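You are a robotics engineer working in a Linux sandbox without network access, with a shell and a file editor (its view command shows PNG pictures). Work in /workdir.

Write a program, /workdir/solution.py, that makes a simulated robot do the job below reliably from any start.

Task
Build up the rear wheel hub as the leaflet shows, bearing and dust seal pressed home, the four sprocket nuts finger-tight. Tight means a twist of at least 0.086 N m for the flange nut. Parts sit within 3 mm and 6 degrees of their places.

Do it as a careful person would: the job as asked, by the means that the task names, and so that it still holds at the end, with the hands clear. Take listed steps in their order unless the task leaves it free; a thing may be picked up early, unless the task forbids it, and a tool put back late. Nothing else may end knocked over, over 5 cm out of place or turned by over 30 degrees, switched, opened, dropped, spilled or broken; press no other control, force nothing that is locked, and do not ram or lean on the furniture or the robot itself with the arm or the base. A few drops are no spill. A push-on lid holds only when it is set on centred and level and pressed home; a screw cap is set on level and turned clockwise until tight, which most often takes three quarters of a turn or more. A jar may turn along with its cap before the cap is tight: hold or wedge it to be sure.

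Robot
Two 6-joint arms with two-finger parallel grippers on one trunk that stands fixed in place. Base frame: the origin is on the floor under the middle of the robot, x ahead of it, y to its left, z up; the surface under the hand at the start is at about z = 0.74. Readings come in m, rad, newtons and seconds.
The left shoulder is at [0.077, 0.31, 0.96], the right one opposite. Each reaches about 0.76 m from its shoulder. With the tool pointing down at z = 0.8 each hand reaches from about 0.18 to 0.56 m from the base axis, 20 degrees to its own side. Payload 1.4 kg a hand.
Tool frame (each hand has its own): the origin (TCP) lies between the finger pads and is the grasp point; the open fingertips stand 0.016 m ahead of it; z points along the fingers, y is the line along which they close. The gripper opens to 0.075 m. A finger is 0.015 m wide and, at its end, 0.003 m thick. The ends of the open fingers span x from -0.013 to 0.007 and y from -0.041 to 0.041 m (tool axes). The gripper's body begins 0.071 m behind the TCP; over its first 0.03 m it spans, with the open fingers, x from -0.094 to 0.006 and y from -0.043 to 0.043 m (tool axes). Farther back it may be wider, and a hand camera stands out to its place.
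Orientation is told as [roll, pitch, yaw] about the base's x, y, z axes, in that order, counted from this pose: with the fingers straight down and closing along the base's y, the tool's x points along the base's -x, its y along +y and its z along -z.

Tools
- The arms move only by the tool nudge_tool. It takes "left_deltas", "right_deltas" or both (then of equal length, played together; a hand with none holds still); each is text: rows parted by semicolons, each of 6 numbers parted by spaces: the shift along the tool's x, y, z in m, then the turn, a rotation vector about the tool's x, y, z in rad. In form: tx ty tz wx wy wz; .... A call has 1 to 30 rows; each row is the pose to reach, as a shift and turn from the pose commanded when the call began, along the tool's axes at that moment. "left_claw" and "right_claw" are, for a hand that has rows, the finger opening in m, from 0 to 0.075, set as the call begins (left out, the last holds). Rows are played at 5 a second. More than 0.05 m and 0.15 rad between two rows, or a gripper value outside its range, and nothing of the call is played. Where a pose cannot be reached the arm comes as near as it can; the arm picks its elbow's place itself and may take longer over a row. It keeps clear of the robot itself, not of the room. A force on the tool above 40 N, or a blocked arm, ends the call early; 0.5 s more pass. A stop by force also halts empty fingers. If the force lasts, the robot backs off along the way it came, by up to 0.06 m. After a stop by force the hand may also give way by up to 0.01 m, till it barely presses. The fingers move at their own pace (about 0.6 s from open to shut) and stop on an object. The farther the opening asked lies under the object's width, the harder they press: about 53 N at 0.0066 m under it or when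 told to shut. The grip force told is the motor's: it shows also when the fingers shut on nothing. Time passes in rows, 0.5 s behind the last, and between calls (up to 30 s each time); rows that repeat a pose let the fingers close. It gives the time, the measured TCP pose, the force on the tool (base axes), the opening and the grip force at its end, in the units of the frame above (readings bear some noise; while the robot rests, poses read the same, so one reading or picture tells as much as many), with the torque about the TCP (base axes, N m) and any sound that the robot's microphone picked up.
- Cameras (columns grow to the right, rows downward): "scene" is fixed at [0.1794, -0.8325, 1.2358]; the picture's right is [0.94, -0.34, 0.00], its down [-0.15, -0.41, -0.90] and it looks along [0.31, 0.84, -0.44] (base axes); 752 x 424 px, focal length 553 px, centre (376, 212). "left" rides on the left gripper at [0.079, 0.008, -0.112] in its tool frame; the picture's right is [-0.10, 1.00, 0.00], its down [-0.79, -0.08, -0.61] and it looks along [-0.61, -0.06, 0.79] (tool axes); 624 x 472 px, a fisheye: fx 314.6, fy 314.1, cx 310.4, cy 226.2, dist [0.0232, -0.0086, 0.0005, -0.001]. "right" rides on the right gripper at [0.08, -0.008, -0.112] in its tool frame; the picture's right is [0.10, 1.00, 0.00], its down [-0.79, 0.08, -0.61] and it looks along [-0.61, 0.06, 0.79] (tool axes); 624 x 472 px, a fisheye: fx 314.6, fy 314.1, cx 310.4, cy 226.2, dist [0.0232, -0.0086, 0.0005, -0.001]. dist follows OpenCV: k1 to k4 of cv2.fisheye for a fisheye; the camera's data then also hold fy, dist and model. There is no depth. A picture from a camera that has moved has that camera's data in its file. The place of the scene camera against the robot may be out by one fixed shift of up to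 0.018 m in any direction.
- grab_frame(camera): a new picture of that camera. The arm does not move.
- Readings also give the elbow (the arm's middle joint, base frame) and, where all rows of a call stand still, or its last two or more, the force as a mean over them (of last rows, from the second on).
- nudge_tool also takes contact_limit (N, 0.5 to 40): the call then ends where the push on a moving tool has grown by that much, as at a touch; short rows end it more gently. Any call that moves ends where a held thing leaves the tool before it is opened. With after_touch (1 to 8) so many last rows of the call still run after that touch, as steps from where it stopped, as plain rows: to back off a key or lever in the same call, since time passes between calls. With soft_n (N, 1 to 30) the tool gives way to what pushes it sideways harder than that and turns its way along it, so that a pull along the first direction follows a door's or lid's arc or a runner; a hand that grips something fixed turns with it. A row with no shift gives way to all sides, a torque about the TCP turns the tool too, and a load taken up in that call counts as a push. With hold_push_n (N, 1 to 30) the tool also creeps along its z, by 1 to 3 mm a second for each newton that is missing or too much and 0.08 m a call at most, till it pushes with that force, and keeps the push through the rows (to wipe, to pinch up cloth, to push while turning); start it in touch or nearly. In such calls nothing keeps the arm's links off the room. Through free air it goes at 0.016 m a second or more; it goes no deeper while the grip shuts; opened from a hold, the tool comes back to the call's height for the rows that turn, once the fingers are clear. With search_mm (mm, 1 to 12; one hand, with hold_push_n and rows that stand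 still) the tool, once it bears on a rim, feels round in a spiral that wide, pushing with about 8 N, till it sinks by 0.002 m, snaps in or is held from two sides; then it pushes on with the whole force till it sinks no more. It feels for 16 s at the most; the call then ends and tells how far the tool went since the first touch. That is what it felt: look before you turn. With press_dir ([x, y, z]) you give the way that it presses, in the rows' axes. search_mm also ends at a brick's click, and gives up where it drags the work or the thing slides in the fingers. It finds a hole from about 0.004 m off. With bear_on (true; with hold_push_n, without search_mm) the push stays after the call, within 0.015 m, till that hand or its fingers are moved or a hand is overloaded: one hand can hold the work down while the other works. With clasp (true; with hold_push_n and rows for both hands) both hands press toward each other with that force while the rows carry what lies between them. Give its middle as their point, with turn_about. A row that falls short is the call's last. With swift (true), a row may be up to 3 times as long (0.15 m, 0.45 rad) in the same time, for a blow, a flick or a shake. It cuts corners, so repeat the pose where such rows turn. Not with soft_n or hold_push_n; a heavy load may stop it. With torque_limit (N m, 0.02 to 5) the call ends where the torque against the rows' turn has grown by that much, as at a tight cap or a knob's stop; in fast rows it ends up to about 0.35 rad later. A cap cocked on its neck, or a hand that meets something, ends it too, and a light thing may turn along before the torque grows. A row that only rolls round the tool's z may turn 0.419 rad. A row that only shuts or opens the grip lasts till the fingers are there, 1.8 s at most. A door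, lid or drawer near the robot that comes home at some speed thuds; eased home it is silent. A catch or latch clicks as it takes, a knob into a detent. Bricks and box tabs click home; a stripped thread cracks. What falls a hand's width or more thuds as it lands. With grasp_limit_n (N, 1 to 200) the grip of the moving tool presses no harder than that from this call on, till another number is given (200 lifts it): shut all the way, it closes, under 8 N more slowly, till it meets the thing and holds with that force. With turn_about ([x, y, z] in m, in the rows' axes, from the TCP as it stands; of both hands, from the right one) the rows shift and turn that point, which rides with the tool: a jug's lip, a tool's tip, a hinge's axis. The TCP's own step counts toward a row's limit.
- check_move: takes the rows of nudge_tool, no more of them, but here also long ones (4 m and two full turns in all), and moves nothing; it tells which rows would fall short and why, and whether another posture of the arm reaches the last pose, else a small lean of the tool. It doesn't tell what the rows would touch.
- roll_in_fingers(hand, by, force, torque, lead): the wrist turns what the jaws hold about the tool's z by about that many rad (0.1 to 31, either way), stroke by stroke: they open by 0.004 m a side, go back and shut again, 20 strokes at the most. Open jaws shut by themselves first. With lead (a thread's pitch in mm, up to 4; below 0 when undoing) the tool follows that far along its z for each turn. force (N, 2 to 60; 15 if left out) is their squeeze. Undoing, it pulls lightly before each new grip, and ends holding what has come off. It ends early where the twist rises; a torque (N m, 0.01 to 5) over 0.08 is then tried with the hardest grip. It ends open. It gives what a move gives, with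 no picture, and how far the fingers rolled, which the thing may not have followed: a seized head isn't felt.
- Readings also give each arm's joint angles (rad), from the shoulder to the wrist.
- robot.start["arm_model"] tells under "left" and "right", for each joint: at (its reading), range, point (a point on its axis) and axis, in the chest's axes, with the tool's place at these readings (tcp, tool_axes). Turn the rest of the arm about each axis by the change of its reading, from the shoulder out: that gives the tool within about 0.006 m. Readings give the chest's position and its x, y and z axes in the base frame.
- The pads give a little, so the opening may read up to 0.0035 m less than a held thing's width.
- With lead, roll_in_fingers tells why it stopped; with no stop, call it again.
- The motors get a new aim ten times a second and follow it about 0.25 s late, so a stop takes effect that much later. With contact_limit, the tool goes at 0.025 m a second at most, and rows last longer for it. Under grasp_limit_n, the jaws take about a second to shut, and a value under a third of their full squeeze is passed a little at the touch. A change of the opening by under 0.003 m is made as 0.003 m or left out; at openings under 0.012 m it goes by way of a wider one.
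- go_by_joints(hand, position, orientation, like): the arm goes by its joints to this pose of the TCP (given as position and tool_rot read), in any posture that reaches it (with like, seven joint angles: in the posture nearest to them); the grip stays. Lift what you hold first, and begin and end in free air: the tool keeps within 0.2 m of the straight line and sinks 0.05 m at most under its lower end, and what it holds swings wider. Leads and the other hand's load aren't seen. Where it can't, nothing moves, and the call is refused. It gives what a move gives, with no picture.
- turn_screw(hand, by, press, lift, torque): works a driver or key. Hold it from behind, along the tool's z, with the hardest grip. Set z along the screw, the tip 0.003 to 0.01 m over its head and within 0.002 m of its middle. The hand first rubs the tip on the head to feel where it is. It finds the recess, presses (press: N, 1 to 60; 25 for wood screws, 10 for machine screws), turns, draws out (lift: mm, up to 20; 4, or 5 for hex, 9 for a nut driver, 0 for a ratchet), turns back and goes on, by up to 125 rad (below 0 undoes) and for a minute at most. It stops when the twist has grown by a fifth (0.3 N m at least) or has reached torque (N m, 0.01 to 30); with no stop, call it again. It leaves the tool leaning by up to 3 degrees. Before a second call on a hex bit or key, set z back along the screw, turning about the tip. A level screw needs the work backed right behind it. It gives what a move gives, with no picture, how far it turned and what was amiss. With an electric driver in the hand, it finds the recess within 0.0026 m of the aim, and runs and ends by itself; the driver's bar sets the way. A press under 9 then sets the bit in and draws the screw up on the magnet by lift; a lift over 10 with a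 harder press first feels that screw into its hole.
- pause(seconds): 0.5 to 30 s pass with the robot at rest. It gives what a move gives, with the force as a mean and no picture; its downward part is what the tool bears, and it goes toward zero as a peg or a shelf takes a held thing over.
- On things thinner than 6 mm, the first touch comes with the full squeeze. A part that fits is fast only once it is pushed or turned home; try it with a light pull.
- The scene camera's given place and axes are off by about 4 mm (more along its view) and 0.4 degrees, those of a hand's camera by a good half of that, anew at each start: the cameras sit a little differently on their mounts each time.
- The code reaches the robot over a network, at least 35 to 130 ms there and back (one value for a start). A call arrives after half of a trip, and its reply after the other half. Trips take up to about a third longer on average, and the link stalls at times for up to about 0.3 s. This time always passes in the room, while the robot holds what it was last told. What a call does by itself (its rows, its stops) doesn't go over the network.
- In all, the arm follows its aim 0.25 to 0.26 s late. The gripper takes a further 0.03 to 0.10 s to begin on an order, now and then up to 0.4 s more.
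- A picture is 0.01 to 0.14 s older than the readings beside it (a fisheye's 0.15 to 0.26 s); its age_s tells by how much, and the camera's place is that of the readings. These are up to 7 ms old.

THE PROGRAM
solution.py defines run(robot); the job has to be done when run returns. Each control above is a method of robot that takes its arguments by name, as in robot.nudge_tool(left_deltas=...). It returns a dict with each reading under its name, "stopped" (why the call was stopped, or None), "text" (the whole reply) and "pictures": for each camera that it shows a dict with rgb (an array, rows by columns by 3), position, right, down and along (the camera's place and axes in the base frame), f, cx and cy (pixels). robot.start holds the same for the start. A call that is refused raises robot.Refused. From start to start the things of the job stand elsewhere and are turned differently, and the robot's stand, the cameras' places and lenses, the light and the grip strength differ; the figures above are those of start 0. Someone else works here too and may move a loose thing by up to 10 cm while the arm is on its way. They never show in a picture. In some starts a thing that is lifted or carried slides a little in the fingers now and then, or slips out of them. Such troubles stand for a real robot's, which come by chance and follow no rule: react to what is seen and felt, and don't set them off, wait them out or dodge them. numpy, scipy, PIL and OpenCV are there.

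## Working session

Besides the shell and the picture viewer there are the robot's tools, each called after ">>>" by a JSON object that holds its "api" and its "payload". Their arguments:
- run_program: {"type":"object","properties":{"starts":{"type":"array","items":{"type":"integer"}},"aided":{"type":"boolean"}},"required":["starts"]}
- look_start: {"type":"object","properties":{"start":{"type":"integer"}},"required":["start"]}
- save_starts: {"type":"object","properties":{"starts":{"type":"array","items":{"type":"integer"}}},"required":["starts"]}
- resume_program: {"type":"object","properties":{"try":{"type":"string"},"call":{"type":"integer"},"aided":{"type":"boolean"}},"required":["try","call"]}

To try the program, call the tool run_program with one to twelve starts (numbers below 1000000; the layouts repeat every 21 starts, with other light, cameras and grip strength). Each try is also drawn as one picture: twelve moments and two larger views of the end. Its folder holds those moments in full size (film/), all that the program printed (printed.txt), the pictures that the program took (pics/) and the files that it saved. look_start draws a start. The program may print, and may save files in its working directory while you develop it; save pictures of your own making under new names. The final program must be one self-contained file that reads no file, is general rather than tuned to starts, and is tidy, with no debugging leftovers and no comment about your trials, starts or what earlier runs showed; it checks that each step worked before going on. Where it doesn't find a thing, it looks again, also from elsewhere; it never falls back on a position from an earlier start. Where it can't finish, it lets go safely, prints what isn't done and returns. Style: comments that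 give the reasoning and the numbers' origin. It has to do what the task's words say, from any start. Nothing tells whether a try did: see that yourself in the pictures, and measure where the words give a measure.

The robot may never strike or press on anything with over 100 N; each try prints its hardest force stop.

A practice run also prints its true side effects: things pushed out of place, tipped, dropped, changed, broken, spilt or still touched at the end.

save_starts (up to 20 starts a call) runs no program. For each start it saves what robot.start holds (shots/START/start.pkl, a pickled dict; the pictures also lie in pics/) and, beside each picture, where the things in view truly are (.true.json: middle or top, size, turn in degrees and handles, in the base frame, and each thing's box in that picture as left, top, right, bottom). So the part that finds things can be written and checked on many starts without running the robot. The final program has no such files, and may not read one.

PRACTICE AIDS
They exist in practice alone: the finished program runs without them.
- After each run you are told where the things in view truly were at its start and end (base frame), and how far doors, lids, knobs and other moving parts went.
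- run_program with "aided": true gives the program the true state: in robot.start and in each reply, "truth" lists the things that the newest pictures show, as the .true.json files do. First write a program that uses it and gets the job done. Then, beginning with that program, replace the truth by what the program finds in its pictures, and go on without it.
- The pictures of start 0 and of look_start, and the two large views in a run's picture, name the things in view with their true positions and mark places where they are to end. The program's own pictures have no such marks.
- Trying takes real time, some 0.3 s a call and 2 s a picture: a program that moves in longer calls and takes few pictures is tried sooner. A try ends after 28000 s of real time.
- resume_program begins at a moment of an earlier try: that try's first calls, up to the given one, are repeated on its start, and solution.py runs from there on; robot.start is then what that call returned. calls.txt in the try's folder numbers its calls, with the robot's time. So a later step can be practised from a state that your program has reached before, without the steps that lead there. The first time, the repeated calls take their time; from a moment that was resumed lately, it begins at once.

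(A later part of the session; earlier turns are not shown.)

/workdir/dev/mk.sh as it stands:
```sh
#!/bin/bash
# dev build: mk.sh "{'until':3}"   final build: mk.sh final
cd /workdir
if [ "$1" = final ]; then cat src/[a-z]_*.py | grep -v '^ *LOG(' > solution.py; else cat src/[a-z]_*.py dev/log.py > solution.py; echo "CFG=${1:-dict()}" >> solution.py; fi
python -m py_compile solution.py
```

```bash
cd /workdir; sed -n 400,804p src/g_job.py
```

```text
        base, fitted = self.base, self.fitted()
        riders = [part for part in fitted
                  if part is not base and (part.kind is not SPROCKETS or base.shape is not CROWN)]
        if UNIT in [shape for shape, _ in held] + [part.shape for part in riders]:
            return               # It covers the hub.

        def others(pose):
            change = pose @ inverse(base.pose)
            return [(part.shape, change @ part.pose) for part in riders] + self.bench.around(pose, *fitted) + list(held)

        def fit_from(start):
            return view.fit(base.shape, start, spread(3, 2, 0.6, 0.5 if held else 3), others(start), reach=5)

        # A held part hides the studs or ribs that tell the turn.
        guess = upright((*base.pose[:2, 3], base.level), self.base_yaw if held else yaw_of(base.pose))
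        fit = best_fit(map(fit_from, (guess, view.slide(base.shape, guess, pixels, others(guess)))))
        if not held:
            if fit.match < DOUBTFUL + 0.1:
                fit = best_fit([fit, view.seek(base.shape, guess, 130)])
            fits = [fit] + [fit_from(upright((*fit.pose[:2, 3], base.level), yaw_of(guess) + yaw))
                            for yaw in QUARTER_TURN]
            # Ribs or studs that match add at least 0.05; where they are covered, the turn is let be.
            # A fit that tilts is a chance match.
            fit = max(fits, key=lambda fit: fit.match - 0.025 * (abs(offset(guess, fit.pose)[5]) > 3 * DEG)
                      - (fit.pose[2, 2] < np.cos(5 * DEG)))
        LOG("base", view, fit, others(fit.pose), held)
        self.base_seen = fit.match > DOUBTFUL
        if not self.base_seen:
            raise Setback("the hub isn't where it was")
        self.base_yaw = self.base_yaw if held else yaw_of(fit.pose)
        change = fit.pose @ inverse(base.pose)
        for part in fitted:
            part.pose = change @ part.pose

    def visit(self, hand, pose, opening):
        """Looks at the base from above this pose of the tool on it. The two arms see it some millimetres apart."""
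        pose = self.use(hand).climb(self.base.pose @ pose, self.bench.skyline() + 0.02)[-1]
        hand.travel(pose, opening, rest=4)
        view = hand.look()
        self.see_base(view, 25)
        return view

    def fitting(self, kind, places, hands, leans):
        """A function that plans how a part of this kind gets from each of some poses to above one of these places."""
        hovering = shift(z=(SEATS[kind].rim + HOVER) * MM) @ (ALL_TURNS if kind is NUTS else kind.likenesses())
        goals = np.concatenate([self.base.pose @ place @ hovering for place in places])
        return lambda part, starts: self.plans(hands, part, starts, goals, part.kind.grasps(leans, rough=False))

    def fetch(self, kind, places, hands, leans):
        """Takes a part for one of these places on the base. Returns the hand, and the place as the part has it."""
        for _ in range(7):
            # One that sits askew on the hub comes off first, and is stood on the bench to be taken level.
            loose, onward = self.find(kind), self.fitting(kind, places, hands, leans)
            loose = [part for part in loose if part.level > TABLE] or loose
            plans = [onward(part, part.pose[None])[0] for part in loose if part.kind is kind and part.level == TABLE]
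            plan = min(plans, key=lambda plan: plan.cost, default=None)
            if plan and plan.cost < 1.0:
                LOG("fetch", plan)
                goal = inverse(self.base.pose) @ plan.goal
                self.visit(plan.hand, goal @ plan.grasp, SHUT)
                plan.hand.take(plan.part, plan.grasp, plan.width)
                return plan.hand, goal @ shift(z=-(SEATS[kind].rim + HOVER) * MM)
            self.set_aside(min(loose, key=lambda part: length(part.pose[:2, 3] - self.site)), onward)
        # It may not lie as it is thought to.
        self.bench.lose(self.find(kind)[0])
        raise Setback(f"no way to bring the {kind.name}")

    def gauge(self, hand, place, pixels=5, view=None):
        """From one view: the held part's shift and turn from its place."""
        view = view or hand.look()
        held = hand.see_held(view, *self.bench.around(self.base.pose))
        self.see_base(view, pixels, (hand.part.shape, held.pose))
        miss = offset(np.eye(4), inverse(self.base.pose @ place) @ held.pose)
        LOG("gauge", miss, held, view, hand)
        # A nut that meets its stud off centre may pivot between the fingertips.
        if hand.part.kind is NUTS and held.match < DOUBTFUL + 0.05:
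            raise Setback("the nut has turned in the fingers")
        return miss

    def land(self, hand, place, height, low):
        """Lets the held part down from one height over its place to another, bearing lightly on what it meets."""
        hand.creep(shift(z=low - height) @ hand.pose())
        hand.bear(2.5)
        return self.gauge(hand, place)

    def touch_off(self, hand, place):
        """A picture gives a small part's range poorly. Resting it on the rim, whose height is known, mends that."""
        seat = SEATS[hand.part.kind]
        hand.arrive(self.base.pose @ place @ shift(z=(seat.rim + HOVER + 2) * MM) @ inverse(hand.grip)
                    @ shift(y=seat.aside * MM))
        miss = self.land(hand, place, self.gauge(hand, place)[2], (seat.rim - 3) * MM)
        excess, ray = miss[2] - seat.rim * MM, hand.grip[:3, 3] - hand.mount()[:3, 3]
        LOG("touch", excess / MM)
        if abs(excess) < 5 * MM and abs(length(miss[:2]) - seat.aside * MM) < 3.5 * MM:
            hand.grip = shift(*ray * excess / -(hand.pose()[2, :3] @ ray)) @ hand.grip

    def line_up(self, hand, place):
        """Brings the held part over a place. Friction scatters the arrivals by a millimetre, so it takes a few."""
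        kind = hand.part.kind
        hover, keyed = (SEATS[kind].rim + HOVER) * MM, kind.turns and kind is not NUTS
        for tolerance in np.array([0.6, 0.7, 0.8, 1.0, 1.2, 1.5, 2, 3]) * MM:
            hand.arrive(self.base.pose @ place @ shift(z=hover) @ inverse(hand.grip))
            miss = self.gauge(hand, place)
            if length(miss[:2]) + keyed * abs(miss[5]) * 0.02 < tolerance and abs(miss[2] - hover) < 4 * MM:
                return miss
        raise Setback(f"the {kind.name} doesn't line up")

    def lower(self, hand, place):
        """Lets the held part down until it is seen to have gone into its place."""
        kind, seat = hand.part.kind, SEATS[hand.part.kind]
        if seat.aside:
            self.touch_off(hand, place)
        drift = np.zeros(2)
        for dither in DITHER:
            target = place @ shift(*dither - drift)
            above = self.line_up(hand, target)
            below = self.land(hand, target, above[2], seat.low * MM)
            if below[2] < seat.inside * MM and length(below[:2] + dither - drift) < seat.astray * MM:
                return
            # The soft arm slips sideways as it lands, and does so alike the next time.
            drift += 0.7 * (np.clip(below[:2] - above[:2], -2.5 * MM, 2.5 * MM) - drift)
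        raise Setback(f"the {kind.name} doesn't go in")

    def put_in(self, hand, place):
        """Brings the held part to its place and lets go of it there."""
        seat, self.latest = SEATS[hand.part.kind], (hand.part, place)
        self.gauge(hand, place, 25, hand.carry_over(self.base.pose @ place @ shift(z=(seat.rim + HOVER) * MM)))
        try:
            self.lower(hand, place)
        except Setback:
            # What slips out of the fingers this near its place is first looked for in it.
            if not hand.slipped():
                raise
        hand.part.fitted, self.pending = True, self.latest
        hand.let_go(self.base.pose @ place @ shift(z=seat.home * MM))
        hand.rise()

    # -- getting parts home

    def height_of(self, view):
        """How far above home the part that was last put in sits; None, if it doesn't show."""
        part, place = self.pending
        home, others = self.base.pose @ place @ shift(z=SEATS[part.kind].home * MM), self.bench.around(part.pose, part)
        yaws, doubt = (NUTS.yaws(), spread(0.4, 2, 1.5, 10)) if part.kind is NUTS else ([0], spread(0.4, 2, 1.5, 1))
        fits = [view.fit(part.shape, home @ upright((0, 0, lift * MM), yaw), doubt, others)
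                for lift in np.arange(0, SEATS[part.kind].rim - SEATS[part.kind].home + 2, 2.5) for yaw in yaws]
        fit = best_fit(fits)
        height = (inverse(home) @ fit.pose)[2, 3]
        LOG("height", part, height, fit, view)
        if fit.match > SEATS[part.kind].match:
            part.pose = fit.pose
            return height
        return None

    def check(self, hand, pose):
        """The height of the part last put in, seen from above this pose of the tool; if need be from other sides."""
        for roll in (0, 0.7, -0.7):
            if roll == 0 or hand.slack(self.base.pose @ shift(z=0.03) @ pose @ turn(z=roll)) > 0.05:
                height = self.height_of(self.visit(hand, pose @ turn(z=roll), SHUT))
                if height is not None:
                    return height
        return self.miss_pending()

    def miss_pending(self):
        (part, _), self.pending = self.pending, None
        self.bench.lose(part)
        raise Setback(f"the {part.kind.name} isn't in its place")

    def pressing(self, top, kind):
        """The hand, and its pose in the base's frame, that set the fingertips most upright on this point of it."""
        # An arm that reaches far is too soft for a push fit: it is stopped as blocked at some 30 N.
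        hands = [self.nearest_hand(self.base.pose[:2, 3])] if kind in (BEARINGS, SEALS) else self.hands
        poses = np.array([top @ spin @ tool_pose((0, 0, 0), 0, lean) @ shift(z=-TIPS)
                          for lean in LEANS[:7] for spin in ALL_TURNS[::12 if kind is DAMPERS else 1]])
        costs = np.array([hand.effort(shift(z=0.02) @ self.base.pose @ poses, PRESSES[kind][0], 0.015, *self.fitted())
                          + 3 * length(poses[:, :2, 2]) + 0.3 * hand.parked() for hand in hands])
        if np.isinf(costs.min()):
            raise Setback("no way to press")
        side, best = np.unravel_index(costs.argmin(), costs.shape)
        return hands[side], poses[best]

    def press(self, part, hand, pose, opening, forces, proud=0.0):
        """Presses with the tool at this pose on the base, harder and harder until the part snaps.

        The part may stand higher than that by `proud`. Returns how far above the pose the tool stays.
        """
        hand.travel(shift(z=proud + 0.015) @ self.base.pose @ pose, opening, rest=0)
        hand.arrive(shift(z=proud + 8 * MM) @ self.base.pose @ pose)
        hand.creep(shift(z=-2 * MM) @ self.base.pose @ pose)
        for force in forces:
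            stop = hand.bear(*np.atleast_1d(force))
            LOG("press", str(np.round(force)), part.fast, offset(self.base.pose @ pose, hand.pose()))
            if stop or part.fast:
                break
        hand.bear(2)
        view = hand.look()
        self.see_base(view, 10)
        height = apply(inverse(self.base.pose) @ view.tool, (0, 0, TIPS))[2] - apply(pose, (0, 0, TIPS))[2]
        LOG("tips", height / MM)
        hand.bear(0)
        hand.rise()
        return height

    def seat(self, kind, places):
        """Puts a part of this kind into one of these places, and sees that it is home."""
        if not self.pending:
            self.put_in(*self.fetch(kind, places, self.hands, kind.leans[:4 if kind is SEALS else 6]))
        part, place = self.pending
        opening, forces = PRESSES[kind]
        top = place @ shift(z=SEATS[kind].home * MM + part.shape.height)
        hand, pose = self.pressing(top, kind)
        felt = np.inf
        for attempt in range(4):
            if kind is DAMPERS:
                # Black in a dark pocket shows its height poorly, and it may hang on a rib: it is pushed and felt for.
                self.visit(hand, pose, SHUT)
                felt = self.press(part, hand, pose, opening, np.multiply(forces, 1 + attempt / 2), 0.02)
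                if felt < -6 * MM:
                    self.miss_pending()
                home = felt < 2.5 * MM
                part.pose = self.base.pose @ place @ shift(z=SEATS[kind].home * MM + (0 if home else felt))
            else:
                # A picture gives a small part's height only to 3 mm; the fingertips that have pressed on it do better.
                # A push fit stands only 1 mm proud before it is pressed: its snap tells, or else the hardest push.
                height = self.check(hand, pose)
                fast = kind not in (BEARINGS, SEALS) or part.fast or attempt > 1 and felt < 3.5 * MM
                home = fast and (height < 3 * MM or felt < 3.5 * MM)
                if not home and attempt < 3:
                    felt = height + self.press(part, hand, shift(z=height) @ pose, opening, forces)
            if home:
                part.fast, self.pending = True, None
                return part
        part.fitted, part.jammed, part.level, self.pending = False, True, part.pose[2, 3] + MM, None
        raise Setback(f"the {kind.name} doesn't sit right, and has to come out again")

    def fit_tube(self):
        # Someone may have moved the hub again. While it is empty, it can be drawn back.
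        if not self.pending and (not self.base.fitted or length(self.base.pose[:2, 3] - self.site) > 0.03):
            self.base.fitted = False
            self.draw_hub_near()
        self.seat(TUBES, [np.eye(4)])

    def fit_damper(self):
        filled = [part.pose[:2, 3] for part in self.bench.all(DAMPERS) if part.fitted]
        self.seat(DAMPERS, [place for place in POCKETS
                            if all(length((self.base.pose @ place)[:2, 3] - at) > 0.02 for at in filled)])

    def fit_carrier(self, kind=CARRIERS):
        self.base = self.seat(kind, [np.eye(4)])
        self.base.level = TABLE + SEATS[CARRIERS].home * MM

    def fit_sprocket(self):
        self.seat(SPROCKETS, [np.eye(4)])
        self.base.shape = CROWN

    def fit_nut(self, stud):
        """Sets a nut on a stud and runs it down, a third of a turn a stroke."""
        hand, at, home = self.nearest_hand(self.base.pose[:2, 3]), (self.base.pose @ stud)[:3, 3], SEATS[NUTS].home * MM
        # A stroke is centred on the middle of the wrist's roll. There the arm reaches least far, and may have to lean.
        ahead = heading(at - SHOULDERS[hand.side])
        lean = next((lean for lean in LEANS[:3] if hand.slack(tool_pose(at + 0.075 * UP, ahead, lean)) > 0.1), LEANS[3])
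        start = stud @ turn(z=ahead + STROKE / 2 - yaw_of(self.base.pose))
        if not self.pending:
            self.fetch(NUTS, [stud], [hand], (lean,))
            self.put_in(hand, start @ turn(z=-heading(-inverse(hand.grip)[:3, 0])))
        grasp = tool_pose((0, 0, home + 5.5 * MM), 0, lean) @ shift(z=-TIPS)

        def swept(share):
            """The tool's pose when so much of a stroke is done."""
            return self.base.pose @ start @ upright((0, 0, max(height - share * PITCH / 3, 0)), -share * STROKE) @ grasp

        height = self.check(hand, start @ grasp)
        hand.travel(shift(z=0.02) @ swept(0), NUT_CLAW, rest=0)
        hand.arrive(swept(0))
        trim = np.zeros(3)
        for count in range(1, 31):
            tight = self.twist(hand, swept)
            if not 9.5 * MM < hand.opening() < 18 * MM:
                raise Setback("the fingers miss the nut")
            if tight:
                hand.work_jaws(NUT_CLAW)
                hand.rise()
                if self.check(hand, start @ grasp) > 3.5 * MM:
                    raise Setback("the nut is tight before it is down")
                self.pending = None
                return
            height -= PITCH / 3
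            back = [hand.solve(shift(*trim * min(2 - 2 * share, 1)) @ swept(share))
                    for share in np.r_[np.linspace(1, 0, 17)[1:], 0]]
            hand.move([hand.aim] * 2 + hand.through(back, 0.02), NUT_CLAW)
            # Friction and sag leave the way back some millimetres short, alike each time.
            trim = np.clip(trim + 0.5 * offset(hand.pose(), swept(0))[:3], -5 * MM, 5 * MM)
            LOG("stroke", count, height, offset(swept(0), hand.pose()))
            if count % 3 == 0:
                view = hand.look()
                self.see_base(view, 15)
                height = self.height_of(view) or height
        raise Setback("the nut doesn't run down")

    @staticmethod
    def twist(hand, swept):
        """One stroke with the fingers shut. Returns whether the nut has become tight."""
        shares = np.r_[np.linspace(0, 1, 17)[1:], 1]
        path = [hand.aim] * 3 + hand.through([hand.solve(swept(share)) for share in shares], 0.02)
        while hand.play(path, 0, torque_limit=0.15):
            # The roll joint gives 0.1 rad per N m and has 0.1 N m of friction, so a lag of 0.033 rad is a twist of over
            # 0.2 N m: more than twice what the job asks for.
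            here = hand.pose()
            for angle in np.arange(1, 13) * 0.025:
                hand.move([hand.solve(here @ turn(z=angle))] * 2, 0)
                LOG("lag", angle, (hand.aim - hand.joints())[5], hand.readings[hand.side + "_wrist_torque"][2])
                if (hand.aim - hand.joints())[5] > 0.033:
                    return True
            done = offset(hand.pose(), swept(0))[5] / STROKE
            path = hand.through([hand.solve(swept(share)) for share in shares if share > done], 0.02)
        return False

    def secure_bearing(self):
        """A jolt through the carrier can pop the bearing. Rocking the carrier under pressure mostly works it home.

        Otherwise the carrier comes off, with all that is on it, for the bearing to be pressed by itself.
        """
        (hub,), (bearing,), opening = self.bench.all(HUBS), self.bench.all(BEARINGS), PRESSES[SEALS][0]
        for _ in range(3):
            if not bearing.fast and self.base is not hub:
                hand, pose = self.pressing(shift(z=SEATS[SEALS].home * MM + SEAL.height), SEALS)
                self.visit(hand, pose, SHUT)
                self.press(bearing, hand, pose, opening, ROCKING)
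        if not bearing.fast and self.base is not hub:
            self.bench.unite(self.base)
            self.base = hub
        if not bearing.fast and not self.pending:
            while (unit := self.find(UNITS)[0]).level > TABLE:
                self.set_aside(unit, self.fitting(UNITS, [np.eye(4)], self.hands, UNITS.leans))
            self.pending = bearing, np.eye(4)
        if self.pending and self.pending[0] is bearing:
            self.seat(BEARINGS, [np.eye(4)])
        if self.base is hub:
            self.fit_carrier(UNITS)
        if not bearing.fast:
            raise Setback("the bearing has come loose again")

    # -- carrying on after setbacks

    def recover(self):
        """Frees the hands (a part that is still held is stood on the bench), and looks for what got lost."""
        for hand in self.hands:
            part = hand.part
            if part and (hand.slipped() or (hand.pose() @ hand.grip)[2, 3] < TABLE + 0.015):
                self.bench.lose(hand.let_go(hand.pose() @ hand.grip))
            elif part:
                hand.rise()
                costs, goals = self.spots(part)
                costs += hand.effort(goals @ inverse(hand.grip), hand.width + 0.01, 0.02)
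                # If no free place is within reach, it goes back to where it was taken from.
                hand.set_down(goals[costs.argmin()] if np.isfinite(costs).any() else part.pose)
                # It may not have gone in because it isn't what it was taken for, or not that way up.
                self.bench.lose(part)
            elif hand.readings[hand.side + "_grip_force"] > 3:
                hand.work_jaws(hand.opening() + GAP)
            hand.rise()
        if not self.base_seen:
            # From 0.35 m the search in one picture covers the 0.1 m by which someone may have moved it.
            place = self.base.pose[:3, 3]
            self.see_base(self.use(self.nearest_hand(place[:2])).look_at(place, (0.35, 0.42, 0.3)), 25)
        self.look_for_lost()

    def persevere(self, step):
        """Does a step, with fresh tries after setbacks. Returns whether it got done."""
        for hand in self.hands:
            hand.tried = []
        for _ in range(TRIES):
            try:
                self.recover()
                step()
                return True
            except (Setback, self.refusal, ValueError) as setback:
                # A misleading picture can leave nothing to choose from, or nothing to solve: that is a setback too.
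                LOG("error", setback)
                print("Setback:", setback)
        return False

    def withdraw(self):
        for hand in self.hands:
            hand.park()

    def steps(self):
        """The leaflet's steps, in its order."""
        centre = [np.eye(4)]
        return ([("finding the parts", self.get_bearings), ("drawing the hub near", self.draw_hub_near),
                 ("distance tube", self.fit_tube), ("bearing", lambda: self.seat(BEARINGS, centre))]
                + [(f"damper {number}", self.fit_damper) for number in (1, 2, 3, 4)]
                + [("carrier", self.fit_carrier), ("sprocket", self.fit_sprocket)]
                + [(f"nut {number}", functools.partial(self.fit_nut, stud)) for number, stud in enumerate(CROSSWISE, 1)]
                + [("dust seal", lambda: self.seat(SEALS, centre)), ("bearing still fast", self.secure_bearing),
                   ("collar", lambda: self.seat(COLLARS, centre)), ("bearing fast at the end", self.secure_bearing)])


def run(robot):
    job = Job(robot)
    left = job.steps()
    while left and job.persevere(left[0][1]):
        print("Done:", left.pop(0)[0])
    job.persevere(job.withdraw)
    print("Not done: " + ", ".join(name for name, _ in left) if left else "The hub is built up.")
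```

```bash
cd /workdir; cp -r src src_078; dev/mk.sh "dict(until=4)"
```

```text
(no output)
```

>>> {"api": "run_program", "payload": {"starts": [255,3], "aided": true}}

```text
start 255: the program ran to its end; ended at 550 s after 351 calls; force stops 2, the hardest at 41 N; side effects: none; picture: runs/078_start255/film.png
truly, at the start (base frame, m): rear wheel hub middle [0.648, 0.052, 0.771], turned -172.0 degrees; black distance tube middle [0.511, 0.258, 0.757], turned 60.0 degrees; rubber damper middle [0.687, 0.421, 0.751], turned 26.0 degrees; rubber damper middle [0.513, 0.17, 0.751], turned 8.0 degrees; rubber damper middle [0.606, 0.227, 0.751], turned -144.0 degrees; rubber damper middle [0.556, 0.368, 0.751], turned 145.0 degrees; sprocket carrier middle [0.468, -0.155, 0.761], turned 86.0 degrees; chain sprocket middle [0.663, -0.239, 0.75], turned -74.0 degrees; silver axle collar middle [0.743, 0.25, 0.751], turned 21.0 degrees; wheel bearing middle [0.475, 0.077, 0.746], turned -12.0 degrees; green dust seal middle [0.441, 0.205, 0.744], turned 75.0 degrees; flange nut middle [0.528, -0.248, 0.746], turned 128.0 degrees; flange nut middle [0.464, 0.018, 0.746], turned -167.0 degrees; flange nut middle [0.762, 0.066, 0.746], turned 103.0 degrees; flange nut middle [0.535, -0.349, 0.746], turned -96.0 degrees
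truly, at the end (base frame, m): rear wheel hub middle [0.453, -0.179, 0.771], turned -172.0 degrees; black distance tube middle [0.453, -0.179, 0.772], turned 98.0 degrees; rubber damper middle [0.687, 0.421, 0.751], turned 26.0 degrees; rubber damper middle [0.513, 0.17, 0.751], turned 8.0 degrees; rubber damper middle [0.606, 0.227, 0.751], turned -144.0 degrees; rubber damper middle [0.556, 0.368, 0.751], turned 145.0 degrees; sprocket carrier middle [0.497, -0.46, 0.761], turned 60.0 degrees; chain sprocket middle [0.663, -0.239, 0.75], turned -74.0 degrees; silver axle collar middle [0.743, 0.25, 0.751], turned 21.0 degrees; wheel bearing middle [0.453, -0.179, 0.796], turned -44.0 degrees; green dust seal middle [0.441, 0.205, 0.744], turned 75.0 degrees; flange nut middle [0.528, -0.248, 0.746], turned 128.0 degrees; flange nut middle [0.464, 0.018, 0.746], turned -167.0 degrees; flange nut middle [0.762, 0.066, 0.746], turned 103.0 degrees; flange nut middle [0.535, -0.349, 0.746], turned -96.0 degrees
Setback: the bearing doesn't sit right, and has to come out again
ALL DONE t=550

start 3: the program ran to its end; ended at 388 s after 217 calls; force stops 0; side effects: none; picture: runs/078_start3/film.png
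truly, at the start (base frame, m): rear wheel hub middle [0.648, 0.052, 0.771], turned -172.0 degrees; black distance tube middle [0.511, 0.258, 0.757], turned 60.0 degrees; rubber damper middle [0.687, 0.421, 0.751], turned 26.0 degrees; rubber damper middle [0.513, 0.17, 0.751], turned 8.0 degrees; rubber damper middle [0.606, 0.227, 0.751], turned -144.0 degrees; rubber damper middle [0.556, 0.368, 0.751], turned 145.0 degrees; sprocket carrier middle [0.468, -0.155, 0.761], turned 86.0 degrees; chain sprocket middle [0.663, -0.239, 0.75], turned -74.0 degrees; silver axle collar middle [0.743, 0.25, 0.751], turned 21.0 degrees; wheel bearing middle [0.475, 0.077, 0.746], turned -12.0 degrees; green dust seal middle [0.441, 0.205, 0.744], turned 75.0 degrees; flange nut middle [0.528, -0.248, 0.746], turned 128.0 degrees; flange nut middle [0.464, 0.018, 0.746], turned -167.0 degrees; flange nut middle [0.535, -0.349, 0.746], turned -96.0 degrees
truly, at the end (base frame, m): rear wheel hub middle [0.449, -0.169, 0.771], turned -170.0 degrees; black distance tube middle [0.449, -0.169, 0.772], turned -81.0 degrees; rubber damper middle [0.687, 0.421, 0.751], turned 26.0 degrees; rubber damper middle [0.513, 0.17, 0.751], turned 8.0 degrees; rubber damper middle [0.606, 0.227, 0.751], turned -144.0 degrees; rubber damper middle [0.556, 0.368, 0.751], turned 145.0 degrees; sprocket carrier middle [0.498, -0.459, 0.761], turned 60.0 degrees; chain sprocket middle [0.663, -0.239, 0.75], turned -74.0 degrees; silver axle collar middle [0.743, 0.25, 0.751], turned 21.0 degrees; wheel bearing middle [0.449, -0.169, 0.796], turned -32.0 degrees; green dust seal middle [0.441, 0.205, 0.744], turned 75.0 degrees; flange nut middle [0.528, -0.248, 0.746], turned 128.0 degrees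; flange nut middle [0.464, 0.018, 0.746], turned -167.0 degrees; flange nut middle [0.762, 0.066, 0.746], turned 103.0 degrees; flange nut middle [0.535, -0.349, 0.746], turned -96.0 degrees
ALL DONE t=388
```

```bash
cd /workdir; dev/mk.sh final; python dev/lint.py; cp solution.py sol_079.py; md5sum solution.py
```

```text
unused globals ['_']
unused defs []
unused attrs set()
long [] lines 2380
649f63e442dd2bcd3b14762577199eed  solution.py
```

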